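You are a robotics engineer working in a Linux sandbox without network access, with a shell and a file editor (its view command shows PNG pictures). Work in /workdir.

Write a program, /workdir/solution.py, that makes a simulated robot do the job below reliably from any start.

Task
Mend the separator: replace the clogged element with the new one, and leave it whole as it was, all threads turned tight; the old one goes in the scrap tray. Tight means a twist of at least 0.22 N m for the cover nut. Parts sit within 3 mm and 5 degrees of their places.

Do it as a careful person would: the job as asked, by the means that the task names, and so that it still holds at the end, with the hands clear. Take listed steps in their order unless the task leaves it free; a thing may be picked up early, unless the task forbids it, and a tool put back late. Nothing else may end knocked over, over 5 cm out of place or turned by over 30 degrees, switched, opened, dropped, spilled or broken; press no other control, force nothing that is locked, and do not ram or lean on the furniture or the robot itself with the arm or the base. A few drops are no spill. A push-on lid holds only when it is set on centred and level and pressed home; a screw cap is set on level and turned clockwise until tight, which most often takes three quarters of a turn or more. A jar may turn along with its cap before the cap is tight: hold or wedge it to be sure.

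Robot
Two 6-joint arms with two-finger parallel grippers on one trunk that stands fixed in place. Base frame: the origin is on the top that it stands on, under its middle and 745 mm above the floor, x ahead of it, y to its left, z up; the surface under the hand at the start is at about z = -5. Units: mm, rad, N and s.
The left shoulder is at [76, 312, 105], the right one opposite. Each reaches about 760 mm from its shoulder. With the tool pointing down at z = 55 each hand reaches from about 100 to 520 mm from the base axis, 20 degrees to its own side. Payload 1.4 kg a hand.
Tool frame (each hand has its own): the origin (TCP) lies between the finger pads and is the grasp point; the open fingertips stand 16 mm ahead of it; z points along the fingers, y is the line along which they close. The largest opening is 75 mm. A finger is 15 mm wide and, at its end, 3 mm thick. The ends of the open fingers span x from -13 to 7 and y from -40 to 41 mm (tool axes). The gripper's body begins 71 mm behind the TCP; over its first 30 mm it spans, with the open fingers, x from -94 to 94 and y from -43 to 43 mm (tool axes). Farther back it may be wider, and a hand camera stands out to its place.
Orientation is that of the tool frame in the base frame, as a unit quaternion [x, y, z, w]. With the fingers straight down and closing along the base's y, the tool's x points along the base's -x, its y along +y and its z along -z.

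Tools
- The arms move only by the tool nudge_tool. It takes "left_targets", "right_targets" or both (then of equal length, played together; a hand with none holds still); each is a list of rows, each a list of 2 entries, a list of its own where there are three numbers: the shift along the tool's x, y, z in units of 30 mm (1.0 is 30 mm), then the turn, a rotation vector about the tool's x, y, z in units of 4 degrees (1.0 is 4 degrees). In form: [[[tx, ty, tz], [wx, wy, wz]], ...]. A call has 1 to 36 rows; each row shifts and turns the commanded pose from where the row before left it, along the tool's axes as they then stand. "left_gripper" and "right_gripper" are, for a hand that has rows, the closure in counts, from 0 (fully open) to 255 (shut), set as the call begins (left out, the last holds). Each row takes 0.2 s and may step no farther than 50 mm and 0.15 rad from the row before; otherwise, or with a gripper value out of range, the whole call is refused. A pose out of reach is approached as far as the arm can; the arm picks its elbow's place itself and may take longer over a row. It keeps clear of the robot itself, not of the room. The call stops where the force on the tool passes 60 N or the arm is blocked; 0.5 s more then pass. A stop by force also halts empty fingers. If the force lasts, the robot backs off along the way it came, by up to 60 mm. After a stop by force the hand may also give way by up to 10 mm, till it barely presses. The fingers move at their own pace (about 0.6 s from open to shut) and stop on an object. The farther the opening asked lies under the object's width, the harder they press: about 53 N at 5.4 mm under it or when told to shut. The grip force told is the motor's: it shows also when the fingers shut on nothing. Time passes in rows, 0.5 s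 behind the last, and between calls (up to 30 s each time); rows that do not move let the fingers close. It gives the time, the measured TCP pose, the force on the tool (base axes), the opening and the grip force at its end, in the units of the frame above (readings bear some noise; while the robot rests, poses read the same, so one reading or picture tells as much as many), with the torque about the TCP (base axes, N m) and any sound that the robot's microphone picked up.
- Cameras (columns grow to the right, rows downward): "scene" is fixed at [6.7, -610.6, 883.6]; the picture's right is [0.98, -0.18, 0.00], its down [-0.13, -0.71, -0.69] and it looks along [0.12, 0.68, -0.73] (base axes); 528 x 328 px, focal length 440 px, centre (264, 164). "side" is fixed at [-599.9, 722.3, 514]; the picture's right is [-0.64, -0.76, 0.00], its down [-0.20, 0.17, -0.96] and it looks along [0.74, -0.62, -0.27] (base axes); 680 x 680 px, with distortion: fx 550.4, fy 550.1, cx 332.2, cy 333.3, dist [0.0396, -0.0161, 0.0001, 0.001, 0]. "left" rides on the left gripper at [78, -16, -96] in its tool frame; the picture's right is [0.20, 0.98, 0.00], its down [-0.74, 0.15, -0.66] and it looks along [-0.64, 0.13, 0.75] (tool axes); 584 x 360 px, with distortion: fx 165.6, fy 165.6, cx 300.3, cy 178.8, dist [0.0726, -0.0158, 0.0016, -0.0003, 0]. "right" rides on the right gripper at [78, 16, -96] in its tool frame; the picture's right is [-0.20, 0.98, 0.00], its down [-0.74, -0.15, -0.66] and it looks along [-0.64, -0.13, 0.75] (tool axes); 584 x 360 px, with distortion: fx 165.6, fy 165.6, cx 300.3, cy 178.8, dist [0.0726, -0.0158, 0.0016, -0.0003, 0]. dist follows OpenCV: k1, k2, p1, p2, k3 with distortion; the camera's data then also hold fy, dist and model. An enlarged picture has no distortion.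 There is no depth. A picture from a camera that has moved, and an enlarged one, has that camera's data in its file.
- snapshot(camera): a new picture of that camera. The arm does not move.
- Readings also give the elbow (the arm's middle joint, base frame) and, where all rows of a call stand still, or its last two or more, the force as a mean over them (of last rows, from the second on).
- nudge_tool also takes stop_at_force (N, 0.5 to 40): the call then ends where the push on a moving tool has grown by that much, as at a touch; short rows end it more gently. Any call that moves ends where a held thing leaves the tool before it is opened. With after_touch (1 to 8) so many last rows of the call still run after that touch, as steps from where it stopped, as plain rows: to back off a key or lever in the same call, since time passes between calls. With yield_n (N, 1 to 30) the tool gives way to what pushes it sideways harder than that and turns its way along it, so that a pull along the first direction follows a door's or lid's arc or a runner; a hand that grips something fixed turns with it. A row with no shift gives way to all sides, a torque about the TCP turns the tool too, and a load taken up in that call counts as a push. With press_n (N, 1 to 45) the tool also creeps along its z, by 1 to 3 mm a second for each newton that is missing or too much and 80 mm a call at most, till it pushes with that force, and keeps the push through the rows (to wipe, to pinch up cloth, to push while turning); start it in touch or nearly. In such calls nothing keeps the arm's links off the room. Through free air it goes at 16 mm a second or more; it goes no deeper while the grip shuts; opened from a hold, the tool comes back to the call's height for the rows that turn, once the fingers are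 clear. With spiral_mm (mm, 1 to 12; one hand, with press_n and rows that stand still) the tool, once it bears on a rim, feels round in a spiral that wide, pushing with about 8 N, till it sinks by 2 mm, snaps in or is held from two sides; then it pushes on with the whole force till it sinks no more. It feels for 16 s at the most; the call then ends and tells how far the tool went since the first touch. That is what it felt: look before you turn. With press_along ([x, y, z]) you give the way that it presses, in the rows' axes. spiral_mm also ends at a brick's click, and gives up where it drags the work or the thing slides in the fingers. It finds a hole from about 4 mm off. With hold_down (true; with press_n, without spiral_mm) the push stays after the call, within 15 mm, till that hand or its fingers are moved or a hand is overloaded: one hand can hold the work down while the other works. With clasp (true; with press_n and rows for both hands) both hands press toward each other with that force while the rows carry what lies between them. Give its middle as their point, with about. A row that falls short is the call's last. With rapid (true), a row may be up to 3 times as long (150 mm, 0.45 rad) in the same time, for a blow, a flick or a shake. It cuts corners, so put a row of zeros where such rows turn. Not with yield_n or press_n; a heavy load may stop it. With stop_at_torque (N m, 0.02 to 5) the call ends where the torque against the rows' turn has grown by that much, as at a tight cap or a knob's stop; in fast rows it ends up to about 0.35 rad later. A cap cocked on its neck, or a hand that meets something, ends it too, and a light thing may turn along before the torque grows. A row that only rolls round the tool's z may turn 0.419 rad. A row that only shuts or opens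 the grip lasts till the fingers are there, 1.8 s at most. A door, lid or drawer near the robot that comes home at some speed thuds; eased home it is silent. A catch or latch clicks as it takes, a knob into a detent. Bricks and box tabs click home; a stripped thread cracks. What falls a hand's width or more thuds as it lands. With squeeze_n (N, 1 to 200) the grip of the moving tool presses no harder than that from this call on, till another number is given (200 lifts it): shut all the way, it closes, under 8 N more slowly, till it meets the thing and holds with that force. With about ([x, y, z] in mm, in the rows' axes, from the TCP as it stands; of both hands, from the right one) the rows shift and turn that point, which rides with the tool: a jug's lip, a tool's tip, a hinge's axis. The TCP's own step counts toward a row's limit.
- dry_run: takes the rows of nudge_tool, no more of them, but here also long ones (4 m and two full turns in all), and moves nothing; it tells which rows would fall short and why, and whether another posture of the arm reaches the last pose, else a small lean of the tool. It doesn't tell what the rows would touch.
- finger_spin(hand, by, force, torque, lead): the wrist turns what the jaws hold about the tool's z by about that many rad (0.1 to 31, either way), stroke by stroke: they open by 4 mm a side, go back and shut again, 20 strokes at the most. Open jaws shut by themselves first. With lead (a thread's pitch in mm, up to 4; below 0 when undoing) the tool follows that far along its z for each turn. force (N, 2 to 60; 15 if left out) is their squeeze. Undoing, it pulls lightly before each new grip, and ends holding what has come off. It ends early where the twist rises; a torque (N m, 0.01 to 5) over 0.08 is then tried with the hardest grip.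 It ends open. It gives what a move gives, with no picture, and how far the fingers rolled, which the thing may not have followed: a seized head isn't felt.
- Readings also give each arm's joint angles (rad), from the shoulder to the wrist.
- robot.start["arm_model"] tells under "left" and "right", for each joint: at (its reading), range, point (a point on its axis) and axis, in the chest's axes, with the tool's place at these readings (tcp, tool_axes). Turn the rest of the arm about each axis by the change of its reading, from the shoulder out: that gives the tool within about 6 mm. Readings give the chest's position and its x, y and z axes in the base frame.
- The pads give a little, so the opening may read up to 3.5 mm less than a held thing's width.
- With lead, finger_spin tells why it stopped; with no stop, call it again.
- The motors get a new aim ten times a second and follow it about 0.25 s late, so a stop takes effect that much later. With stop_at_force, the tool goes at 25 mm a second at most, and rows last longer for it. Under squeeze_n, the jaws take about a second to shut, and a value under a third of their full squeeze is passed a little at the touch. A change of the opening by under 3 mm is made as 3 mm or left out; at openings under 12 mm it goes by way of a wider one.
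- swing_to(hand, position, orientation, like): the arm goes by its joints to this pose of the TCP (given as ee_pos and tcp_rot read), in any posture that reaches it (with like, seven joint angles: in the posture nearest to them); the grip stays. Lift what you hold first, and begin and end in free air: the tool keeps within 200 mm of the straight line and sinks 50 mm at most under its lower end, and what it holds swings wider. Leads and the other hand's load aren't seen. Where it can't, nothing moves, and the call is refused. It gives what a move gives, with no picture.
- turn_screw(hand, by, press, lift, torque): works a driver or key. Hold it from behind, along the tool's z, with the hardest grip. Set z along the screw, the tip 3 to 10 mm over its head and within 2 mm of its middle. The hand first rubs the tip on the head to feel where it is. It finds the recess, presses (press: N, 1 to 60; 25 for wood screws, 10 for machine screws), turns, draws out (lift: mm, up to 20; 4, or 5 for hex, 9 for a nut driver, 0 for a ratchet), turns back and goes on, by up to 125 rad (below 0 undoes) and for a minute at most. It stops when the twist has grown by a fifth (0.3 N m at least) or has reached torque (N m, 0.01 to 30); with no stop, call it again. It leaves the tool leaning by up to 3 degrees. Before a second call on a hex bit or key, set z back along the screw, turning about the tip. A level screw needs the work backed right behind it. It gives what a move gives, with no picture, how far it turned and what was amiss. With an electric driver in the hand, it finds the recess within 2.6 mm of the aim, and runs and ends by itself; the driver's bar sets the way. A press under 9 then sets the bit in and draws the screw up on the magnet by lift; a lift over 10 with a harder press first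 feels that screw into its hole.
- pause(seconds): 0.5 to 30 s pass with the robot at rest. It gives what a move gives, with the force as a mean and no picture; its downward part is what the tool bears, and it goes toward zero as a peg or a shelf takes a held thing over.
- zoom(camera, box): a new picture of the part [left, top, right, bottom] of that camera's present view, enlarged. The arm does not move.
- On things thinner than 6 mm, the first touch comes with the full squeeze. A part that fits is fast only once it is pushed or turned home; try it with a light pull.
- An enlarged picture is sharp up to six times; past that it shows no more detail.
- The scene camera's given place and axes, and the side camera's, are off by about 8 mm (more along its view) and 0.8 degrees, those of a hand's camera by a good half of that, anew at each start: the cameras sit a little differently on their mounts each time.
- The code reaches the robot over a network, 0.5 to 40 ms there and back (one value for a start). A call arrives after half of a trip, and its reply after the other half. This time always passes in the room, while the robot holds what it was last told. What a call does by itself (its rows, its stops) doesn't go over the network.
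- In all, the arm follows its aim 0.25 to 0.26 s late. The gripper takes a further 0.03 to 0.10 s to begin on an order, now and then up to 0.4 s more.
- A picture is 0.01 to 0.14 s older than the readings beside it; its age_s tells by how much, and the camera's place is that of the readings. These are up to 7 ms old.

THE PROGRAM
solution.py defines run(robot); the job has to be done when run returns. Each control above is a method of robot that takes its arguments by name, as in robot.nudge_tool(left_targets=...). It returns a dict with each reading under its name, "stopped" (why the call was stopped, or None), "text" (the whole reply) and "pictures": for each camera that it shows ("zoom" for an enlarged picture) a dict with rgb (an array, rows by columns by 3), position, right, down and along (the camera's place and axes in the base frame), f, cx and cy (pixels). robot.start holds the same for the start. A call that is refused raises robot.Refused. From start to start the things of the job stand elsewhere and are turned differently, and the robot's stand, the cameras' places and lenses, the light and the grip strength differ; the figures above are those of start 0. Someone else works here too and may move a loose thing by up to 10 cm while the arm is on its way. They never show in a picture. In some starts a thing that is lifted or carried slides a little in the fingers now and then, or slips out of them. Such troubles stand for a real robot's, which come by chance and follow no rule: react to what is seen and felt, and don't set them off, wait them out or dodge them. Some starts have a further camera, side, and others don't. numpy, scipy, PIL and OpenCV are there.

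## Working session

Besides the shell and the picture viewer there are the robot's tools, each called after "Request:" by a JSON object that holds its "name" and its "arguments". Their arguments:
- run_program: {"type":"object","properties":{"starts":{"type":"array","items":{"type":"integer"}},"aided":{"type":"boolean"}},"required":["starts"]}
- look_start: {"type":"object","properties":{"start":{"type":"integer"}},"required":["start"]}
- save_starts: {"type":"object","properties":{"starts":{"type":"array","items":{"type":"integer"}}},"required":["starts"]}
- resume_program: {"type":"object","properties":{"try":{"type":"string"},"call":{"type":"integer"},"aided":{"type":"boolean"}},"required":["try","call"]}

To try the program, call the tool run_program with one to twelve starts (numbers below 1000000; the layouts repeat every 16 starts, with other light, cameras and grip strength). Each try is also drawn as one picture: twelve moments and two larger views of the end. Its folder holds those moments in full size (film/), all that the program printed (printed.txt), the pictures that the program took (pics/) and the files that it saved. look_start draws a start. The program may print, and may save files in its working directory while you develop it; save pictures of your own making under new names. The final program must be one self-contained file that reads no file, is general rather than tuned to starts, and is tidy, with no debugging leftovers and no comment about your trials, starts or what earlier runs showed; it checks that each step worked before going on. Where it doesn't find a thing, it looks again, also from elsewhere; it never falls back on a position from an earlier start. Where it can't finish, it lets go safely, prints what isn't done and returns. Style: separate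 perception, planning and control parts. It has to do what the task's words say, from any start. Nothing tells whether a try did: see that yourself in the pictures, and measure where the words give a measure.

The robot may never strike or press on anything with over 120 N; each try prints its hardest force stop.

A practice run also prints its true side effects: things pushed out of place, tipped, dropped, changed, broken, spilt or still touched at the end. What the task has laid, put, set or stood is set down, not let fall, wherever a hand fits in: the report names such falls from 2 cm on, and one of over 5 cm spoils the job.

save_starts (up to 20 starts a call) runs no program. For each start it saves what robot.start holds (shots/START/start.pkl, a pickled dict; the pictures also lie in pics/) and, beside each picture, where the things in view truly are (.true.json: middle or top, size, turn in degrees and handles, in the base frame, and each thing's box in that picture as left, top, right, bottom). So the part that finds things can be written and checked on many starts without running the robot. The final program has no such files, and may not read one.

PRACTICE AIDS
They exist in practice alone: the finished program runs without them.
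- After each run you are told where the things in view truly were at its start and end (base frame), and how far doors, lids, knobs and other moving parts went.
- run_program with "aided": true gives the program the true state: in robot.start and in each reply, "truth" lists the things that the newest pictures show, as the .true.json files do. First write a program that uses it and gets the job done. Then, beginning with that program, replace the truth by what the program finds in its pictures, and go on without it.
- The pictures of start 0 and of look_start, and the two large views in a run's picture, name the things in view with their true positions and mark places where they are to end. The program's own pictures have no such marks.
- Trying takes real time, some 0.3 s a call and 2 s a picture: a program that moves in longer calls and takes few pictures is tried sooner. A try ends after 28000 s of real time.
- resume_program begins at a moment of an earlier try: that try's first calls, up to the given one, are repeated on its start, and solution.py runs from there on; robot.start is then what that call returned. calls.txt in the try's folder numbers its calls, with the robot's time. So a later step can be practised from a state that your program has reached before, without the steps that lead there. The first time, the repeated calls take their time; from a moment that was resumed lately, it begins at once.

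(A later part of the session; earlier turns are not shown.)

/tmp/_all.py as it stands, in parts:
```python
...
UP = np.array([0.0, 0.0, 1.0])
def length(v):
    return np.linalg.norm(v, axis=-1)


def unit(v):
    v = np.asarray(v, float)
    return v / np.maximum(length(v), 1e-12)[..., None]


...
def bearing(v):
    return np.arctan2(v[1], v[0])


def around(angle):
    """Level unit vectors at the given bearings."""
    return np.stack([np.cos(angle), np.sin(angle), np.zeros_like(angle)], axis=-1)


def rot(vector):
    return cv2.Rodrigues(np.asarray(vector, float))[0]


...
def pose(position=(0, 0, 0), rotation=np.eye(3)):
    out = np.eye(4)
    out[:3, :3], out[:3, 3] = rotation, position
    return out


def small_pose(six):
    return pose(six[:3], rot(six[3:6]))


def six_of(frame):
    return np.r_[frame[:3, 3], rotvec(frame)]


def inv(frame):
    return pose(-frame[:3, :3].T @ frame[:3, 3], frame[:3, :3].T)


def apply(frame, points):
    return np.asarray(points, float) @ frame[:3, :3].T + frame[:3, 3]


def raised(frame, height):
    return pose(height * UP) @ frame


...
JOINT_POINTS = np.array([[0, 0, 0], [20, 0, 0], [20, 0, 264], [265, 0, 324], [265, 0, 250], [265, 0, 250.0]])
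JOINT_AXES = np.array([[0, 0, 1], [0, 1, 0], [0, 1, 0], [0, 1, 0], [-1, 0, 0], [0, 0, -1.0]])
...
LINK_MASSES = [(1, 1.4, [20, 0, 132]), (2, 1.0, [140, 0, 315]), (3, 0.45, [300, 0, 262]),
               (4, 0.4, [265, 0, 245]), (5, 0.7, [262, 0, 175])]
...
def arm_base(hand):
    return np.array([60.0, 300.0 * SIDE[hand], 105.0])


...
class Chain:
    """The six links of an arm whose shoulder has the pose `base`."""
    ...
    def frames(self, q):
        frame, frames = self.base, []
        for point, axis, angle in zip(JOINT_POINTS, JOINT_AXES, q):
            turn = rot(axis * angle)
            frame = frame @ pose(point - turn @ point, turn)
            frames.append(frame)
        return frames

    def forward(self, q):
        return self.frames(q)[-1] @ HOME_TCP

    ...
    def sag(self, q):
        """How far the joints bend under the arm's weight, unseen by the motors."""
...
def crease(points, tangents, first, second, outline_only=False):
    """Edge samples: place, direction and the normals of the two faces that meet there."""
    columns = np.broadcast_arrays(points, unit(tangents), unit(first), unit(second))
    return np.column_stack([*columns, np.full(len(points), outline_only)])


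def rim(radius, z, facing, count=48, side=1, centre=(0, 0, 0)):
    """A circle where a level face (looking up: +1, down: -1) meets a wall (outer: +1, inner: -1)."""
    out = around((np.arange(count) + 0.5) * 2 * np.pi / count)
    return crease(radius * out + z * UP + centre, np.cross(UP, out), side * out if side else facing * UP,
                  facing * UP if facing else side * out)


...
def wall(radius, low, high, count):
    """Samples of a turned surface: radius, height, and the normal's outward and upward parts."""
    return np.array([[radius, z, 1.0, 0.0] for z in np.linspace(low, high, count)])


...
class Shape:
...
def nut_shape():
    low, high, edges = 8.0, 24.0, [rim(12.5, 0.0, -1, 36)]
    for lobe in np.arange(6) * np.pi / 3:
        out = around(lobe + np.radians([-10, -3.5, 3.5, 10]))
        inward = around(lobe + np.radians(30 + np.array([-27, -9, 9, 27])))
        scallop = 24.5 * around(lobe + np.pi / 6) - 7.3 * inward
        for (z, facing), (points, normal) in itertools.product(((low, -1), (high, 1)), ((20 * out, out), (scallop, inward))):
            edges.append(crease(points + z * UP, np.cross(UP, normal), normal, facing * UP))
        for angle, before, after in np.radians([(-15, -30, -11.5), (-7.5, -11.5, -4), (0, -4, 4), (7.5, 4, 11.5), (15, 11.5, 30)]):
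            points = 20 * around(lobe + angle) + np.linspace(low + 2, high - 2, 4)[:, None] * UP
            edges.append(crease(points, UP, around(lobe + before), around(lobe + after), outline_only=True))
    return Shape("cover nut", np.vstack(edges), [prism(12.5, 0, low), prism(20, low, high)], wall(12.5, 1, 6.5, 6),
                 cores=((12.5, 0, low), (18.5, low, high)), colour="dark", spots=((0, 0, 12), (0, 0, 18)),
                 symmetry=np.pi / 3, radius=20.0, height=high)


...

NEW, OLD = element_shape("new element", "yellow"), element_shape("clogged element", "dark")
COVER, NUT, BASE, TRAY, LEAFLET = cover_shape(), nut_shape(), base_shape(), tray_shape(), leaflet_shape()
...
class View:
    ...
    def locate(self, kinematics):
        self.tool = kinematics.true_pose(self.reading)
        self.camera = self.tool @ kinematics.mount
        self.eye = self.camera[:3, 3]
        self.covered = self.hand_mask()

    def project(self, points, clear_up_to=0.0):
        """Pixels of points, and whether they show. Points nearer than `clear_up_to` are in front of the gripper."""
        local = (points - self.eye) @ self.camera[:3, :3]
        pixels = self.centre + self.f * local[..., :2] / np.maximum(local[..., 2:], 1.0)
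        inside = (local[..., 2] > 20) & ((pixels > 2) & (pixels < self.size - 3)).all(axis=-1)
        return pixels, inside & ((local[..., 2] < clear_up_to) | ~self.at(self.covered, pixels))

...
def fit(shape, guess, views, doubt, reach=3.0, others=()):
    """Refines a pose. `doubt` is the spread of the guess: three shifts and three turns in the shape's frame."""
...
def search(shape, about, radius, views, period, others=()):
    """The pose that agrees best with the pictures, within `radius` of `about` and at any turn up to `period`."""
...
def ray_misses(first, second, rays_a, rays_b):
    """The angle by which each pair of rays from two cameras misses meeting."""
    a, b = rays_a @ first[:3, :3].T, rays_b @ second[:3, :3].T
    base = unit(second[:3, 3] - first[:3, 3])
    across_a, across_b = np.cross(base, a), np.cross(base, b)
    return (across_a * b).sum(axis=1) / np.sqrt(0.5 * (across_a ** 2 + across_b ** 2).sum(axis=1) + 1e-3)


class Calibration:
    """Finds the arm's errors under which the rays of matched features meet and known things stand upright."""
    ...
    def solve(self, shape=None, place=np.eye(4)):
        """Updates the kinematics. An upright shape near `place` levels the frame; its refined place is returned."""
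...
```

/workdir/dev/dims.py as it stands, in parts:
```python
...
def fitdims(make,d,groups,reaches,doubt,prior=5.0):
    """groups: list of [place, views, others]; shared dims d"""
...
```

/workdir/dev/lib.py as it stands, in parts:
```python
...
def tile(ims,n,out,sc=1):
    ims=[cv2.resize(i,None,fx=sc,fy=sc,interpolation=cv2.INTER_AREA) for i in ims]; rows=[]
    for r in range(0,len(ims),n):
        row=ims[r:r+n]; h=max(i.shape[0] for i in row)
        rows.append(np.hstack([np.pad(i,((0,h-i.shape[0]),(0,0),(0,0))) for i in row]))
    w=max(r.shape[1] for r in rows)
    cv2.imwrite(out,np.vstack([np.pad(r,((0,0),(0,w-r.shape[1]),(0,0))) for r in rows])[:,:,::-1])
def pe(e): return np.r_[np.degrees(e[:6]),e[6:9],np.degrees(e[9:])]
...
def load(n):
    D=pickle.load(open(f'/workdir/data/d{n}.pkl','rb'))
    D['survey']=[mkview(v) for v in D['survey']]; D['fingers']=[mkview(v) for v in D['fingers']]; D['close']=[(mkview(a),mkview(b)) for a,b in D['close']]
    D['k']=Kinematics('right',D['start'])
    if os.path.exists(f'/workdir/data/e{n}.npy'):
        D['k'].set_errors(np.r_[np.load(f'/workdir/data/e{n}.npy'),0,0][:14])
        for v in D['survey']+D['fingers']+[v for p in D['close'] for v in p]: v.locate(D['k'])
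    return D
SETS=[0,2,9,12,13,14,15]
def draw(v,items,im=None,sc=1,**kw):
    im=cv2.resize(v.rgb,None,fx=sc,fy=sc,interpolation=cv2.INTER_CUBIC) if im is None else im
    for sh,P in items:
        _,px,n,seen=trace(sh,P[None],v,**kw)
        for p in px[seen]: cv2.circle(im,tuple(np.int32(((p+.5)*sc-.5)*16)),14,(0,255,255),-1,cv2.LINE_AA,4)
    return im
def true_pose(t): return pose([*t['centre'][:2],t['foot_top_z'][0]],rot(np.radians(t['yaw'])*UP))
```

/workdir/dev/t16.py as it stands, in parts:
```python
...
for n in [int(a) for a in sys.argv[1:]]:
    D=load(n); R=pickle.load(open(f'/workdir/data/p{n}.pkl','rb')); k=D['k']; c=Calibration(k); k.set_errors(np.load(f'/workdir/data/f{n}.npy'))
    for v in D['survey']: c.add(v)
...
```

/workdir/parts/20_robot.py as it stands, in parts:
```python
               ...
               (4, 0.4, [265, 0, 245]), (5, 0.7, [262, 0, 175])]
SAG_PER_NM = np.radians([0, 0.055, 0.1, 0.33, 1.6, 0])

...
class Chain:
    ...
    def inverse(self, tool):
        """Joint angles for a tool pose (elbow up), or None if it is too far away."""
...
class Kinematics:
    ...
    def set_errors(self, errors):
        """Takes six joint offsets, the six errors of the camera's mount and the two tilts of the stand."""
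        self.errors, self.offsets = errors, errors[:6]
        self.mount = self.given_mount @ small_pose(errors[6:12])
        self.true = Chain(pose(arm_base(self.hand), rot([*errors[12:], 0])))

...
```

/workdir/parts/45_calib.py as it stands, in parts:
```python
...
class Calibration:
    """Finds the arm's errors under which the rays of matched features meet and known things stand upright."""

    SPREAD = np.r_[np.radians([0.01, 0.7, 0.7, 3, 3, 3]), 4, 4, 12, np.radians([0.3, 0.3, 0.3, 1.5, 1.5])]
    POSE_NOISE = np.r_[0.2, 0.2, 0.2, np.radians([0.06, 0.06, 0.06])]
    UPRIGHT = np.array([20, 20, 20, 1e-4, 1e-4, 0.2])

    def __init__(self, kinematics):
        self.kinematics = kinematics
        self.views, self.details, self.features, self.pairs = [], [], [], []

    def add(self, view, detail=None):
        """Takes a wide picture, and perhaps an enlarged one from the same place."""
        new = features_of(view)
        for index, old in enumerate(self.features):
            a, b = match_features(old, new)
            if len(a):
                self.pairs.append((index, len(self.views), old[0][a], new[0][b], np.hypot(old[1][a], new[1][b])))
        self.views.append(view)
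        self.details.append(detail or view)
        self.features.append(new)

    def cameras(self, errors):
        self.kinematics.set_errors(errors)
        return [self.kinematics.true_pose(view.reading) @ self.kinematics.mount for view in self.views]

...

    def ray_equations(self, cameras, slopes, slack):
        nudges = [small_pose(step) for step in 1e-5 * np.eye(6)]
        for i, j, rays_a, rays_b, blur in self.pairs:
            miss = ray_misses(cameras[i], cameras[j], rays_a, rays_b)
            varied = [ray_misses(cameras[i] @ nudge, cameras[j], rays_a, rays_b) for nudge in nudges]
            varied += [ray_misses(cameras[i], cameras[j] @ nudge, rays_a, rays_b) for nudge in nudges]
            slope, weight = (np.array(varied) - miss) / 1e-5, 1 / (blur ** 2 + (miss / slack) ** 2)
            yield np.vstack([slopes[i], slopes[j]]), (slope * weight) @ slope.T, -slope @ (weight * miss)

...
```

```bash
cd /workdir && cat > dev/t17.py <<'E'
from lib import *
from scipy.linalg import block_diag,cholesky
G=[pickle.load(open(f'/workdir/data/g{n}.pkl','rb')) for n in SETS]
ch=Chain(pose(arm_base('right')))
def tq(q,masses):
    F=ch.frames(q); t=np.zeros(6)
    for k,m,c in masses:
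        c=apply(F[k],c)
        for j in range(k+1): t[j]+=np.cross(c-apply(F[j],JOINT_POINTS[j]),[0,0,-9.81*m/1000])@(F[j][:3,:3]@JOINT_AXES[j])
    return t
def twist(C,w,p=None,v=None):
    if v is None: v=np.cross(w,C[:3,3]-p)
    return np.r_[C[:3,:3].T@v,C[:3,:3].T@w]
DG=np.pi/180; cols=[]
for g in G:
    e=g['e']; M=g['mount']@small_pose(e[6:12]); r=[]; J={}
    def add(k,v): J.setdefault(k,[]).append(np.atleast_2d(v).T if np.ndim(v)==1 else np.array(v).T)
    for i,(q,C) in enumerate(zip(g['Q'],g['C'])):
        qt=q+e[:6]+ch.sag(q); F=ch.frames(qt); K=ch.forward(qt)@M
        T=np.array([twist(K,DG*F[j][:3,:3]@JOINT_AXES[j],apply(F[j],JOINT_POINTS[j])) for j in range(6)])
        r.append(six_of(inv(K)@C)+T.T@((qt-q)/DG)+e[6:12]); t=tq(q,LINK_MASSES)
        add('off',T); add('mount',np.diag([1,1,1,DG,DG,DG])); add('shift',[twist(K,np.zeros(3),v=v) for v in np.eye(3)])
        add('tilt',[twist(K,DG*w,arm_base('right')) for w in np.eye(3)[:2]])
        add('sag',(T*t[:,None])[1:]); add('sgn',(T*np.tanh(t/.03)[:,None])[1:]); add('gain',T*q[:,None]); add('sin',T*np.sin(q)[:,None]); add('cos',T*np.cos(q)[:,None])
        add('sin2',T*np.sin(2*q)[:,None]); add('cos2',T*np.cos(2*q)[:,None])
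        add('dir',T*np.sign(q-g['Q'][i-1])[:,None]*(0<i<14))
        add('scale',twist(K,np.zeros(3),v=(K-g['B'])[:3,3]/100))
        add('len',[twist(K,np.zeros(3),v=F[j][:3,a]) for j,a in ((0,0),(0,1),(1,2),(2,0),(3,2),(4,1))])
    m=len(r); S0=np.diag(np.tile(np.r_[.1,.1,.1,[.03*DG]*3],m)**2); W=np.linalg.inv(np.linalg.inv(g['N']+np.linalg.inv(S0)*1e-5)+S0)
    L=cholesky((W+W.T)/2); cols.append((L@np.concatenate(r),{k:L@np.vstack(v) for k,v in J.items()}))
PR=dict(off=3,mount=np.array([5,5,12,.5,.5,.5]),shift=20,tilt=2,sag=3,sgn=.5,gain=1,sin=1,cos=1,sin2=1,cos2=1,dir=.5,scale=1,len=3)
def model(own,shared,show=()):
    A=np.hstack([block_diag(*[np.hstack([J[k]*PR[k] for k in own]) for _,J in cols])]+[np.vstack([J[k]*PR[k] for _,J in cols]) for k in shared]); b=np.concatenate([r for r,_ in cols])
    x=np.linalg.solve(A.T@A+np.eye(A.shape[1]),A.T@b); print(own[3:],shared,'chi2',((A@x-b)**2).reshape(7,-1).sum(1).round(),((A@x-b)**2).sum().round()); i=0
    for n,(_,J) in zip(SETS,cols):
        o=[]
        for k in own:
            w=J[k].shape[1]
            if k in show: o+=[k,x[i:i+w]*PR[k]]
            i+=w
        if o: print('    ',n,*o)
    for k in shared: w=J[k].shape[1]; print('   ',k,x[i:i+w]*PR[k]); i+=w
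b=['off','mount','shift']
if __name__=='__main__':
  model(b,['sag']); model(b+['tilt'],['sag'],['tilt'])
  for k in ['sgn','gain','dir','scale','len']: model(b,['sag',k])
  for k in [['sag'],['sgn'],['gain'],['sin','cos'],['sin2','cos2'],['dir'],['len']]: model(b+k,['sag'])
E
cd dev && python t17.py
```

```text
[] ['sag'] chi2 [1503. 1557. 2096.  860. 1929. 1362. 1727.] 11034.0
    sag [0.08 0.21 0.32 0.97 2.37]
['tilt'] ['sag'] chi2 [ 846. 1342. 1675.  580.  809.  627. 1065.] 6944.0
     0 tilt [-0.76 -0.82]
     2 tilt [-0.04 -0.76]
     9 tilt [-0.03 -0.97]
     12 tilt [-0.19 -0.81]
     13 tilt [-0.14 -1.4 ]
     14 tilt [-0.18 -1.39]
     15 tilt [-0.06 -1.09]
    sag [0.07 0.19 0.24 1.1  2.4 ]
[] ['sag', 'sgn'] chi2 [1204. 1375. 1887.  705. 1660. 1163. 1395.] 9389.0
    sag [0.05 0.17 0.41 0.59 2.28]
    sgn [ 0.2  -0.13  0.22  0.12  0.02]
[] ['sag', 'gain'] chi2 [1345. 1355. 1964.  726. 1777. 1186. 1573.] 9926.0
    sag [-0.28  0.53  0.19  1.29  4.45]
    gain [ 0.02  2.52 -0.29 -0.11  0.11  0.02]
[] ['sag', 'dir'] chi2 [1410. 1430. 1898.  702. 1784. 1251. 1521.] 9996.0
    sag [0.1  0.23 0.31 0.94 1.31]
    dir [-0.09 -0.02  0.12  0.02  0.   -0.02]
[] ['sag', 'scale'] chi2 [1444. 1505. 2068.  849. 1915. 1355. 1731.] 10867.0
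    sag [0.08 0.22 0.36 0.99 1.81]
    scale [-0.4]
[] ['sag', 'len'] chi2 [1363. 1586. 1898.  825. 1897. 1314. 1720.] 10604.0
    sag [0.08 0.24 0.39 0.87 1.32]
    len [ 0.51  0.27 -0.98 -1.4  -1.21  0.64]
['sag'] ['sag'] chi2 [1329. 1402. 1924.  843. 1903. 1277. 1681.] 10359.0
    sag [0.07 0.18 0.29 0.76 2.75]
['sgn'] ['sag'] chi2 [1116. 1297. 1859.  689. 1654. 1149. 1387.] 9151.0
    sag [0.05 0.17 0.41 0.53 1.98]
['gain'] ['sag'] chi2 [1170. 1193. 1723.  686. 1736. 1092. 1514.] 9114.0
    sag [-0.27  0.54  0.19  1.4   4.11]
['sin', 'cos'] ['sag'] chi2 [1025. 1127. 1547.  622. 1653. 1005. 1371.] 8351.0
    sag [-0.03  0.29  0.35  0.6  -1.79]
['sin2', 'cos2'] ['sag'] chi2 [ 971. 1160. 1647.  570. 1651. 1002. 1330.] 8330.0
    sag [ 0.21  0.11  0.42  0.3  -0.45]
['dir'] ['sag'] chi2 [1391. 1348. 1879.  686. 1761. 1233. 1440.] 9739.0
    sag [0.09 0.24 0.31 0.94 1.38]
['len'] ['sag'] chi2 [1305. 1386. 1812.  783. 1860. 1252. 1640.] 10039.0
    sag [0.08 0.22 0.38 0.84 1.15]
```

```bash
cd /workdir && cat > dev/t18.py <<'E'
from lib import *
for n in [int(a) for a in sys.argv[1:]]:
    D=load(n); g=pickle.load(open(f'/workdir/data/g{n}.pkl','rb')); k=D['k']; c=Calibration(k)
    for v in D['survey']: c.add(v)
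    for v,z in D['close']: c.add(v,z)
    p0=D['start']['pictures']['right']; print(n,v.rgb.shape,v.f,v.centre,{a:b for a,b in p0.items() if a in('f','fy','cx','cy','dist')})
    m=len(c.views); C0=g['C']; x=np.zeros(20+6*m); sp=np.r_[np.ones(20),np.tile(c.POSE_NOISE*15,m)]
    S=np.zeros((m,6,len(x)))
    for i in range(m): S[i,:,20+6*i:26+6*i]=np.eye(6)
    def warp(r,w):
        u=r[:,:2]/r[:,2:]; r2=(u**2).sum(1)[:,None]; u=u*(1+w[0]+w[4]*r2+w[5]*r2**2)*[1,1+w[1]]+w[2:4]
        return unit(np.c_[u,np.ones(len(u))])
    nud=[small_pose(s) for s in 1e-5*np.eye(6)]
    for it in range(8):
        C=[a@small_pose(x[20+6*i:26+6*i]) for i,a in enumerate(C0)]; N=np.diag(sp**-2.);p=-x/sp**2; E=[]
        for i,j,a0,b0,blur in c.pairs:
            a,b=warp(a0,x),warp(b0,x); ms=ray_misses(C[i],C[j],a,b)
            V=[ray_misses(C[i]@u,C[j],a,b) for u in nud]+[ray_misses(C[i],C[j]@u,a,b) for u in nud]+[ray_misses(C[i],C[j],warp(a0,x[:6]+e),warp(b0,x[:6]+e)) for e in 1e-5*np.eye(6)]
            J=(np.array(V)-ms)/1e-5; w=1/(blur**2+(ms/1.5)**2); l=np.vstack([S[i],S[j],np.eye(len(x))[:6]])
            N=N+l.T@((J*w)@J.T)@l; p=p-l.T@(J@(w*ms)); E+=list(np.abs(ms)*v.f)
        x+=np.linalg.solve(N,p)
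        if it in(0,7): print('  ',np.median(E).round(3),len(E),x[:6]*[100,100,v.f,v.f,100,100])
E
cd dev && export OMP_NUM_THREADS=1 OPENBLAS_NUM_THREADS=1; (python t18.py 0 2 9 > /tmp/o1 &  python t18.py 12 13 14 15 >/tmp/o2; wait; cat /tmp/o1 /tmp/o2)
```

```text
0 (359, 584, 3) 169.1 [303.4 180.3] {'f': 165.6, 'cx': 300.3, 'cy': 178.8, 'fy': 165.6, 'dist': array([ 0.07, -0.02,  0.  , -0.  ,  0.  ])}
   0.204 7846 [-0.29  0.07 -0.08 -0.01 -0.11 -0.01]
   0.198 7846 [-0.44  0.1  -0.11 -0.04 -0.18 -0.01]
2 (359, 584, 3) 169.1 [303.4 180.3] {'f': 165.6, 'cx': 300.3, 'cy': 178.8, 'fy': 165.6, 'dist': array([ 0.07, -0.02,  0.  , -0.  ,  0.  ])}
   0.162 8158 [-0.01  0.01 -0.07  0.    0.   -0.  ]
   0.155 8158 [-0.03  0.01 -0.1  -0.02 -0.01 -0.  ]
9 (359, 584, 3) 169.1 [303.4 180.3] {'f': 165.6, 'cx': 300.3, 'cy': 178.8, 'fy': 165.6, 'dist': array([ 0.07, -0.02,  0.  , -0.  ,  0.  ])}
   0.198 10939 [-0.08  0.03 -0.09  0.11 -0.03  0.01]
   0.194 10939 [-0.11  0.04 -0.09  0.13 -0.03  0.01]
12 (359, 584, 3) 169.1 [303.4 180.3] {'f': 165.6, 'cx': 300.3, 'cy': 178.8, 'fy': 165.6, 'dist': array([ 0.07, -0.02,  0.  , -0.  ,  0.  ])}
   0.218 4858 [-0.17  0.11 -0.11 -0.1  -0.12  0.01]
   0.215 4858 [-0.31  0.13 -0.14 -0.14 -0.18  0.01]
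13 (359, 584, 3) 169.1 [303.4 180.3] {'f': 165.6, 'cx': 300.3, 'cy': 178.8, 'fy': 165.6, 'dist': array([ 0.07, -0.02,  0.  , -0.  ,  0.  ])}
   0.178 11226 [-0.06  0.12 -0.05 -0.   -0.09  0.02]
   0.174 11226 [-0.09  0.15 -0.07 -0.02 -0.11  0.02]
14 (359, 584, 3) 169.1 [303.4 180.3] {'f': 165.6, 'cx': 300.3, 'cy': 178.8, 'fy': 165.6, 'dist': array([ 0.07, -0.02,  0.  , -0.  ,  0.  ])}
   0.217 4947 [ 0.09  0.01 -0.06  0.11 -0.02  0.  ]
   0.207 4947 [ 0.11  0.   -0.07  0.14 -0.02  0.01]
15 (359, 584, 3) 169.1 [303.4 180.3] {'f': 165.6, 'cx': 300.3, 'cy': 178.8, 'fy': 165.6, 'dist': array([ 0.07, -0.02,  0.  , -0.  ,  0.  ])}
   0.181 11548 [-0.2   0.07 -0.06  0.21 -0.07 -0.  ]
   0.178 11548 [-0.26  0.09 -0.06  0.27 -0.1  -0.  ]
```

```bash
cd /workdir/dev && python - <<'E'
s=open('t17.py').read()
s=s.replace("    m=len(r);","""        for j in range(5):
            add(f'r{j}',[twist(K,DG*F[j][:3,a],apply(F[j],JOINT_POINTS[j+1])) for a in range(3)])
            add(f't{j}',[twist(K,np.zeros(3),v=F[j][:3,a]) for a in range(3)])
        bend=[]
        for j in range(6):
            p=apply(F[j],JOINT_POINTS[j]); mo=sum(np.cross(apply(F[k],c)-p,[0,0,-9.81*m_/1000]) for k,m_,c in LINK_MASSES if k>=j); bend.append(twist(K,DG*mo,p))
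        add('bend',bend)
        add('mass',[T[j]*tq(q,[(k,1,JOINT_POINTS[k]+100*a),(k,-1,JOINT_POINTS[k])])[j] for j in range(1,6) for k in range(j,6) for a in np.eye(3)])
        add('cpl',[T[j]*q[k] for j in range(6) for k in range(6)])
    m=len(r);""").replace("def model(","PR.update({f'r{j}':1 for j in range(5)},**{f't{j}':3 for j in range(5)},bend=1,mass=1,cpl=1)\ndef model(")
s=s[:s.index("if __name__")]
open('t17.py','w').write(s)
E
cat > t19.py <<'E'
from t17 import *
for j in range(5): model(b+['tilt',f'r{j}',f't{j}'],['sag','sgn'])
for k in ['bend','mass','cpl']: model(b+['tilt'],['sag','sgn',k])
E
python t19.py | grep -v -e ' sag ' -e ' sgn '
```

```text
['tilt', 'r0', 't0'] ['sag', 'sgn'] chi2 [ 556. 1121. 1420.  431.  592.  429.  722.] 5271.0
['tilt', 'r1', 't1'] ['sag', 'sgn'] chi2 [ 543. 1036. 1267.  406.  540.  429.  670.] 4892.0
['tilt', 'r2', 't2'] ['sag', 'sgn'] chi2 [ 608. 1084. 1392.  430.  589.  430.  719.] 5254.0
['tilt', 'r3', 't3'] ['sag', 'sgn'] chi2 [ 618. 1076. 1319.  417.  608.  432.  713.] 5185.0
['tilt', 'r4', 't4'] ['sag', 'sgn'] chi2 [ 611. 1109. 1352.  431.  609.  444.  733.] 5288.0
['tilt'] ['sag', 'sgn', 'bend'] chi2 [ 628. 1145. 1435.  441.  630.  441.  737.] 5457.0
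    bend [ 0.19 -0.11 -0.47  1.26 -0.45 -0.36]
['tilt'] ['sag', 'sgn', 'mass'] chi2 [ 576. 1084. 1331.  374.  520.  379.  607.] 4871.0
    mass [ 1.03 -0.    0.22 -0.67 -0.    0.17  0.29 -0.   -1.25  0.29  0.16  0.33 -0.1  -0.01  0.33  0.04 -0.   -0.09  0.25 -0.    0.22  0.25 -0.12 -0.3   0.15  0.09 -0.3  -0.4
  0.   -0.19 -0.4   0.06  0.25 -0.13  0.04  0.25  0.   -0.19 -0.1  -0.1   0.1  -0.1  -0.54 -0.05 -0.  ]
['tilt'] ['sag', 'sgn', 'cpl'] chi2 [ 537.  994. 1270.  359.  455.  388.  556.] 4559.0
    cpl [ 0.01 -0.12  0.08  0.   -0.02  0.    0.09  2.25  0.22 -0.49  0.08 -0.02  0.03 -0.2  -0.44  0.54 -0.11  0.07  0.   -0.57 -0.54 -0.94  0.12 -0.03 -0.04 -0.18 -0.13 -0.23
  0.22  0.02  0.05  0.12  0.18  0.2  -0.01  0.04]
```

```bash
cd /workdir/dev && sed -i 's/^    L=cholesky/    J["jn"]=[block_diag(*J["off"])]\n    L=cholesky/; s/bend=1,mass/jn=.2,bend=1,mass/' t17.py && sed -i 's/^b=\[/    return x\nb=[/' t17.py && cat > t19.py <<'E'
from t17 import *
x=model(b+['tilt','jn'],['sag'],['off','tilt','shift'])
X=x[:-5].reshape(7,-1)[:,17:].reshape(7,28,6)*.2
print(X.std((0,1)))
for j in range(6): print(j); print(X[:,2:14,j].mean(0)); print(X[:,2:14,j].std(0))
print(X[:,:22,0])
print(np.array(G[0]['Q'])[1:14].T)
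print(np.array([tq(q,LINK_MASSES) for q in G[0]['Q']])[2:14].T)
E
python t19.py
```

```text
['tilt', 'jn'] ['sag'] chi2 [ 54.  35. 153.  14.  18.  22.  21.] 316.0
     0 off [ 0.12  0.11 -0.55  3.67  1.31 -0.63] shift [ 0.4   0.37 -1.33] tilt [-0.73 -0.74]
     2 off [ 0.09 -0.06 -0.41  1.27 -0.61  2.26] shift [ 0.17  0.3  -0.09] tilt [-0.01 -0.76]
     9 off [ 0.15  0.49 -0.77 -0.21  1.39  3.97] shift [-1.07 -1.58 -0.47] tilt [-0.01 -0.93]
     12 off [ 0.04  0.34 -0.87  2.69  0.61  1.78] shift [ 0.35  0.27 -1.43] tilt [-0.26 -0.8 ]
     13 off [ 0.06  0.68 -0.88  1.75 -2.02  0.24] shift [ 0.06  0.14 -0.27] tilt [-0.14 -1.35]
     14 off [ 0.01  0.74 -0.22  2.06 -0.56  4.09] shift [-0.05  0.92 -1.14] tilt [-0.35 -1.23]
     15 off [ 0.05  0.4  -0.84  0.73 -2.02 -2.41] shift [0.24 0.16 0.43] tilt [-0.01 -1.03]
    sag [0.08 0.08 0.24 0.99 1.83]
[0.1  0.15 0.1  0.09 0.08 0.08]
0
[-0.03  0.03 -0.12 -0.08 -0.03 -0.04 -0.1  -0.03  0.04 -0.11 -0.01  0.12]
[0.05 0.05 0.06 0.03 0.04 0.06 0.06 0.04 0.08 0.08 0.05 0.04]
1
[ 0.19 -0.1  -0.01  0.02 -0.19  0.14 -0.01  0.08  0.14 -0.05  0.16  0.04]
[0.05 0.05 0.02 0.05 0.07 0.08 0.05 0.08 0.11 0.06 0.08 0.1 ]
2
[ 0.07  0.02 -0.01  0.02 -0.03  0.07 -0.02  0.11  0.14 -0.05  0.01 -0.06]
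[0.06 0.04 0.06 0.06 0.05 0.03 0.06 0.1  0.09 0.06 0.04 0.06]
3
[-0.1  -0.   -0.02  0.01 -0.04  0.01  0.05 -0.05  0.03 -0.02 -0.06 -0.  ]
[0.05 0.05 0.06 0.03 0.06 0.07 0.06 0.06 0.06 0.04 0.05 0.05]
4
[ 0.   -0.05  0.07  0.01 -0.02  0.03  0.05  0.03  0.05  0.05 -0.   -0.03]
[0.03 0.03 0.03 0.04 0.03 0.06 0.05 0.03 0.07 0.09 0.03 0.05]
5
[ 0.02  0.03  0.04 -0.01  0.05 -0.01 -0.02  0.02  0.05 -0.05 -0.03 -0.01]
[0.03 0.06 0.04 0.02 0.07 0.06 0.05 0.03 0.06 0.05 0.03 0.09]
[[-0.   -0.02 -0.04  0.1  -0.17 -0.05 -0.07 -0.04 -0.15 -0.07 -0.01 -0.15  0.05  0.08  0.03  0.05  0.08  0.17  0.07 -0.    0.02 -0.01]
 [-0.09  0.    0.06  0.05 -0.07 -0.12 -0.02  0.   -0.05  0.01  0.24 -0.19  0.01  0.1   0.12 -0.18  0.12  0.08  0.02 -0.03  0.13 -0.03]
 [ 0.03  0.06  0.01  0.04 -0.23 -0.12  0.   -0.17 -0.2  -0.08  0.02 -0.2  -0.04  0.2  -0.39  0.21 -0.18  0.2  -0.06  0.33 -0.31  0.17]
 [-0.   -0.12 -0.14  0.06 -0.13 -0.09 -0.06 -0.04 -0.02 -0.07 -0.   -0.02  0.07  0.09 -0.08  0.04 -0.03  0.09  0.07 -0.12  0.13  0.09]
 [ 0.09 -0.06 -0.03 -0.02 -0.05 -0.03  0.04 -0.06 -0.11  0.04  0.03 -0.09 -0.08  0.16 -0.05  0.03  0.05  0.08  0.06 -0.13  0.06 -0.02]
 [-0.   -0.06 -0.05 -0.03 -0.08 -0.08 -0.02  0.06 -0.03 -0.02 -0.04  0.01  0.02  0.09 -0.01  0.11 -0.06 -0.02  0.02 -0.05 -0.03  0.03]
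 [-0.02 -0.11 -0.05 -0.02 -0.11 -0.07 -0.09 -0.05 -0.13 -0.04  0.03 -0.1  -0.06  0.12 -0.01  0.07  0.17  0.08  0.11  0.06 -0.03  0.1 ]]
[[-0.    0.1   0.1   0.55  0.6   0.67  1.    1.05  1.2   1.39  1.5   1.51  0.81]
 [-0.49 -0.5   0.28  0.2  -0.16 -0.79 -0.5   0.23 -0.3  -0.6   0.29 -0.45 -0.11]
 [-0.06 -0.01 -0.69 -0.72 -0.2   0.04  0.04 -0.74 -0.21  0.04 -0.71 -0.01 -0.25]
 [-0.45 -0.13 -0.14 -0.4  -0.13 -0.15 -0.12 -0.13 -0.3  -0.41 -0.12 -0.12 -0.13]
 [-0.   -0.86 -0.95 -0.61 -0.85 -0.02 -0.81 -0.51 -0.01  0.69  0.96  0.86  0.86]
 [-0.    1.5   1.31 -0.59  1.5  -0.01  1.69  1.2  -0.    0.59 -1.29 -1.49 -1.69]]
[[ 0.    0.    0.    0.    0.    0.    0.    0.    0.    0.    0.    0.  ]
 [ 0.51  7.1   6.5   3.56 -2.07  0.64  6.54  2.36 -0.07  7.13  0.97  3.96]
 [ 4.55  4.78  4.84  4.89  3.94  4.69  4.61  4.84  4.71  4.72  4.66  4.89]
 [ 0.96  0.84  1.29  0.8   1.35  0.91  1.04  1.26  1.31  0.83  0.9   0.8 ]
 [ 0.34  0.38  0.18  0.37  0.01  0.33  0.22  0.   -0.19 -0.39 -0.35 -0.37]
 [-0.01 -0.01  0.   -0.01 -0.   -0.01 -0.01 -0.   -0.    0.01  0.01  0.01]]
```

```bash
cd /workdir/dev && cat > t19.py <<'E'
from t17 import *
PR['jn']=.1; PR['sag']=np.array([3,3,3,3,.01])
x=model(b+['tilt','jn'],['sag'])
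x=model(b+['jn'],['sag','sgn'])
x=model(b+['tilt','jn'],['sag','sgn'],['off','tilt'])
x=model(b+['tilt','jn'],['sag','sgn','dir'])
x=model(b+['tilt','jn'],['sag','sgn','len','scale'])
E
python t19.py
```

```text
['tilt', 'jn'] ['sag'] chi2 [106.  67. 303.  34.  46.  41.  49.] 647.0
    sag [0.08 0.13 0.25 1.04 0.  ]
['jn'] ['sag', 'sgn'] chi2 [232. 173. 409.  79. 301. 181. 208.] 1583.0
    sag [0.05 0.14 0.48 0.05 0.  ]
    sgn [ 0.15 -0.15  0.22  0.17  0.05]
['tilt', 'jn'] ['sag', 'sgn'] chi2 [109.  67. 299.  31.  45.  36.  43.] 630.0
     0 off [ 0.11  0.05 -0.45  3.3   1.31 -0.62] tilt [-0.71 -0.74]
     2 off [ 0.06 -0.07 -0.24  0.86 -0.66  2.25] tilt [-0.02 -0.78]
     9 off [ 0.15  0.57 -0.89 -0.46  1.41  3.96] tilt [ 0.03 -0.91]
     12 off [ 0.11  0.31 -0.73  2.28  0.69  1.79] tilt [-0.18 -0.77]
     13 off [ 0.06  0.58 -0.57  1.26 -2.04  0.26] tilt [-0.14 -1.37]
     14 off [ 0.    0.77 -0.2   1.73 -0.59  4.1 ] tilt [-0.29 -1.27]
     15 off [ 0.05  0.38 -0.7   0.33 -2.06 -2.39] tilt [-0.03 -1.07]
    sag [0.05 0.1  0.28 0.79 0.  ]
    sgn [ 0.15 -0.11  0.26  0.08  0.1 ]
['tilt', 'jn'] ['sag', 'sgn', 'dir'] chi2 [108.  67. 292.  29.  44.  35.  42.] 618.0
    sag [0.06 0.12 0.25 0.8  0.  ]
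    sgn [ 0.14 -0.12  0.27  0.07  0.09]
    dir [-0.1  -0.01  0.06 -0.01 -0.   -0.01]
['tilt', 'jn'] ['sag', 'sgn', 'len', 'scale'] chi2 [ 98.  66. 279.  33.  48.  37.  42.] 601.0
    sag [0.06 0.17 0.41 0.73 0.  ]
    sgn [ 0.17 -0.17  0.26  0.08  0.07]
    len [ 1.18  0.37 -0.21 -1.2  -1.28  0.08]
    scale [-0.09]
```

```bash
cd /workdir && python - <<'E'
s=open('parts/20_robot.py').read().replace("[0, 0.055, 0.1, 0.33, 1.6, 0]","[0, 0.08, 0.13, 0.25, 1.05, 0]"); open('parts/20_robot.py','w').write(s)
s=open('parts/45_calib.py').read()
s=s.replace("    POSE_NOISE = np.r_[0.2, 0.2, 0.2, np.radians([0.06, 0.06, 0.06])]","    BACKLASH = np.radians([0.11, 0.15, 0.12, 0.12, 0.1, 0.1])").replace("POSE_NOISE","BACKLASH").replace("[0.01, 0.7, 0.7, 3, 3, 3]","[0.01, 1, 1, 3, 3, 3]").replace("[0.3, 0.3, 0.3, 1.5","[0.4, 0.4, 0.4, 1.5")
a=s.index("    def cameras"); b=s.index("    def ray_equations")
s=s[:a]+'''    def cameras(self, errors, backlash):
        kin = self.kinematics
        kin.set_errors(errors)
        return [kin.true.forward(q + kin.offsets + play) @ kin.mount for q, play in zip(self.angles, backlash)]

    def linearise(self, unknowns):
        """Each camera's pose, and how it moves in its own axes with the unknowns."""
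        errors, backlash = unknowns[:14], unknowns[20:].reshape(-1, 6)
        moved = [self.cameras(errors + step, backlash) for step in 1e-5 * np.eye(14)]
        cameras, slopes = self.cameras(errors, backlash), np.zeros((len(self.views), 6, len(unknowns)))
        for i, camera in enumerate(cameras):
            slopes[i, :, :14] = np.array([six_of(inv(camera) @ others[i]) for others in moved]).T / 1e-5
            slopes[i, :, 20 + 6 * i:26 + 6 * i] = slopes[i, :, :6]
        return cameras, slopes

'''+s[b:]
s=s.replace("self.views, self.details, self.features, self.pairs = [], [], [], []","self.views, self.details, self.angles, self.features, self.pairs = [], [], [], [], []")
s=s.replace("        self.views.append(view)\n","        motors = self.kinematics.read.inverse(view.reading)\n        self.angles.append(motors + self.kinematics.read.sag(motors))\n        self.views.append(view)\n")
s=s.replace("1 / (blur ** 2 + (miss","0.25 / (blur ** 2 + (miss")
open('parts/45_calib.py','w').write(s)
E
cat > dev/t15.py <<'E'
from lib import *
from dataclasses import replace
ASM=replace(BASE,cores=((50,0,50),(43,43,140),(20,140,180)))
for n in [int(a) for a in sys.argv[1:]]:
    D=load(n); R=pickle.load(open(f'/workdir/data/p{n}.pkl','rb')); k=D['k']; c=Calibration(k); k.set_errors(np.zeros(14))
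    for v in D['survey']: c.add(v)
    c.solve()
    for v,z in D['close'][:8]: c.add(v,z)
    c.solve()
    B=R['B3']; B=pose(B[:3,3]+UP,rot(bearing(B[:3,0])*UP))
    for i in range(2): B=c.solve(ASM,B); print(n,pe(k.errors))
    np.save(f'/workdir/data/e{n}.npy',k.errors); Z=[z for _,z in D['close']]
    for z in Z: z.locate(k)
    S=np.array([six_of(inv(B)@fit(ASM,B,[z],[2,2,2,.002,.002,.002],reach=3))[:3] for _,z in D['close'][:8]]); 
    N=search(NUT,raised(B,156),5,Z[:11],np.pi/3); N=fit(NUT,N,Z[:11],[5,5,5,1e-3,1e-3,.2]); t=D['truth']
    E=pose([*R['E'][:2,3],B[2,3]]); E=fit(NEW,search(NEW,E,10,Z[11:],0),Z[11:],[5,5,5,1e-3,1e-3,1e-3],reach=5)
    print('   ',length(S),(N-B)[:3,3],t['cover nut']['foot_top_z'][0]-t['new element']['foot_top_z'][0],(E-B)[2,3].round(1),(length((E-B)[:2,3])-length(np.subtract(t['cover nut']['centre'],t['new element']['centre'])[:2])).round(1))
    R.update(B=B,N=N,E=E); pickle.dump(R,open(f'/workdir/data/p{n}.pkl','wb'))
E
cd dev && export OMP_NUM_THREADS=1 OPENBLAS_NUM_THREADS=1; (python t15.py 0 2 9 > /tmp/o1 &  python t15.py 12 13 14 15 >/tmp/o2; wait; cat /tmp/o1 /tmp/o2)
```

```text
0 [ 0.   -0.01 -0.66  3.58  1.32 -0.63  7.52  0.79  4.82  0.1  -0.15 -0.35 -0.71 -0.73]
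0 [-0.   -0.01 -0.65  3.58  1.32 -0.63  7.51  0.79  4.82  0.1  -0.15 -0.35 -0.71 -0.73]
    [0.43 2.66 1.29 1.2  0.67 1.22 0.68 1.2 ] [  0.46   1.62 156.94] 157.0 1.5 -0.0
2 [ 0.   -0.11 -0.69  1.32 -0.7   2.23  0.59 -0.34  0.22 -0.25 -0.02  0.02 -0.06 -0.77]
2 [ 0.   -0.11 -0.69  1.32 -0.7   2.23  0.59 -0.34  0.22 -0.25 -0.02  0.02 -0.06 -0.77]
    [0.51 1.22 0.42 1.53 1.15 0.92 0.58 1.57] [  0.68   0.33 154.37] 156.0 -0.5 -0.3
9 [  0.     0.17  -0.26  -0.78   1.26   3.9    0.26   2.82 -13.04   0.05  -0.45  -0.3   -0.16  -0.83]
9 [  0.     0.17  -0.26  -0.78   1.26   3.9    0.25   2.84 -13.06   0.05  -0.45  -0.3   -0.16  -0.83]
    [0.95 0.72 1.04 1.09 0.68 1.2  0.44 1.29] [  1.04   0.99 156.02] 156.0 0.3 0.4
12 [  0.     0.34  -0.87   2.5    0.78   1.78  -2.55   2.89 -17.56   0.14  -0.6   -0.41  -0.14  -0.75]
12 [  0.     0.34  -0.87   2.5    0.78   1.78  -2.54   2.89 -17.56   0.14  -0.61  -0.41  -0.13  -0.74]
    [0.86 0.67 0.51 0.27 1.14 0.89 1.6  0.59] [  1.85   0.91 156.32] 158.0 0.0 -0.4
13 [  0.     0.68  -0.89   1.56  -2.03   0.28   0.91   3.18 -12.08   0.14  -0.13  -0.13  -0.19  -1.4 ]
13 [  0.     0.68  -0.89   1.56  -2.03   0.28   0.91   3.18 -12.09   0.14  -0.13  -0.13  -0.19  -1.4 ]
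    [0.43 0.31 1.2  1.01 0.63 1.74 1.45 1.27] [  0.94   0.55 155.58] 157.0 -1.6 -0.4
14 [ 0.    0.78 -0.45  2.04 -0.63  4.13 -1.61 -1.93 -7.19 -0.21 -0.42 -0.23 -0.21 -1.29]
14 [ 0.    0.7  -0.38  2.03 -0.59  4.11 -1.63 -1.8  -7.32 -0.2  -0.4  -0.21 -0.38 -1.28]
    [0.63 1.14 1.22 0.85 1.9  0.5  0.49 1.25] [  1.2    0.51 155.89] 156.0 0.6 -0.2
15 [ 0.    0.4  -0.95  0.6  -2.04 -2.46 -0.36 -0.53 -8.56 -0.06 -0.06 -0.1  -0.01 -1.08]
15 [ 0.    0.39 -0.95  0.62 -2.07 -2.45 -0.36 -0.5  -8.3  -0.06 -0.07 -0.11 -0.04 -1.09]
    [0.42 0.3  1.71 1.15 0.82 1.21 1.44 1.66] [  0.69   0.31 154.44] 155.0 0.6 61.4
```

```bash
cd /workdir && cat > dev/t20.py <<'E'
from dims import *
def make(d):
    R,low,high,rc,zc,sc,sr=d
    edges = [rim(rc, zc, -1, 36)]
    for lobe in np.arange(6) * np.pi / 3:
        out = around(lobe + np.radians([-10, -3.5, 3.5, 10]))
        inward = around(lobe + np.radians(30 + np.array([-27, -9, 9, 27])))
        scallop = sc * around(lobe + np.pi / 6) - sr * inward
        for (z, facing), (points, normal) in itertools.product(((low, -1), (high, 1)), ((R * out, out), (scallop, inward))):
            edges.append(crease(points + z * UP, np.cross(UP, normal), normal, facing * UP))
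        for angle, before, after in np.radians([(-15, -30, -11.5), (-7.5, -11.5, -4), (0, -4, 4), (7.5, 4, 11.5), (15, 11.5, 30)]):
            points = R * around(lobe + angle) + np.linspace(low + 2, high - 2, 4)[:, None] * UP
            edges.append(crease(points, UP, around(lobe + before), around(lobe + after), outline_only=True))
    return Shape("n", np.vstack(edges), [], wall(rc, 1, 6.5, 6), cores=((rc, 0, low), (18.3, low, high)))
G=[];DD={}
for n in SETS:
    D=DD[n]=load(n); R=D['R']=pickle.load(open(f'/workdir/data/p{n}.pkl','rb')); G.append([R['N'],[z for _,z in D['close']][:11],()])
d=fitdims(make,[20,8,24,12.5,0,24.5,7.3],G,[2,2,1.5,1.5,1,1],[2,2,2,.001,.001,.1],prior=np.array([2,2,.001,2,2,2,2]))
H=[[g[0],[v],()] for g in G for v in g[1]]
d=fitdims(make,d,H,[2,2,1.5,1.5,1,1,.7,.7],[.3,.3,.3,.001,.001,.01],prior=np.array([2,2,.001,2,2,2,2]))
ims=[]
for P,(v,),_ in [H[11*i+j] for i in range(7) for j in (8,9,10)]:
    c,_=v.project(apply(P,[0,0,12])); s=v.f/length(v.eye-P[:3,3]); k=5/s
    ims.append(cv2.getRectSubPix(draw(v,[(make(d),P)],sc=k),(280,280),tuple(map(float,c*k))))
tile(ims[:20],5,'/workdir/v/a.png')
E
cd dev; python t20.py
```

```text
2 [19.94  8.1  24.   12.65  0.09 23.96  6.92] 0.58
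2 [19.89  8.17 24.   12.75  0.16 23.56  6.65] 0.55
1.5 [19.87  8.19 24.   12.81  0.17 23.27  6.45] 0.51
1.5 [19.85  8.21 24.   12.84  0.18 23.04  6.29] 0.5
1 [19.84  8.21 24.   12.85  0.18 22.84  6.15] 0.46
1 [19.83  8.21 24.   12.86  0.17 22.68  6.04] 0.45
2 [19.82  8.33 24.   12.88  0.27 22.41  5.83] 0.51
2 [19.81  8.45 24.   12.89  0.37 22.28  5.76] 0.31
1.5 [19.81  8.49 24.   12.89  0.41 22.21  5.75] 0.2
1.5 [19.82  8.53 24.   12.88  0.43 22.18  5.73] 0.16
1 [19.83  8.56 24.   12.87  0.44 22.2   5.75] 0.14
1 [19.84  8.58 24.   12.86  0.45 22.17  5.72] 0.13
0.7 [19.85  8.61 24.   12.86  0.47 22.18  5.72] 0.13
0.7 [19.85  8.63 24.   12.87  0.48 22.19  5.72] 0.12
```

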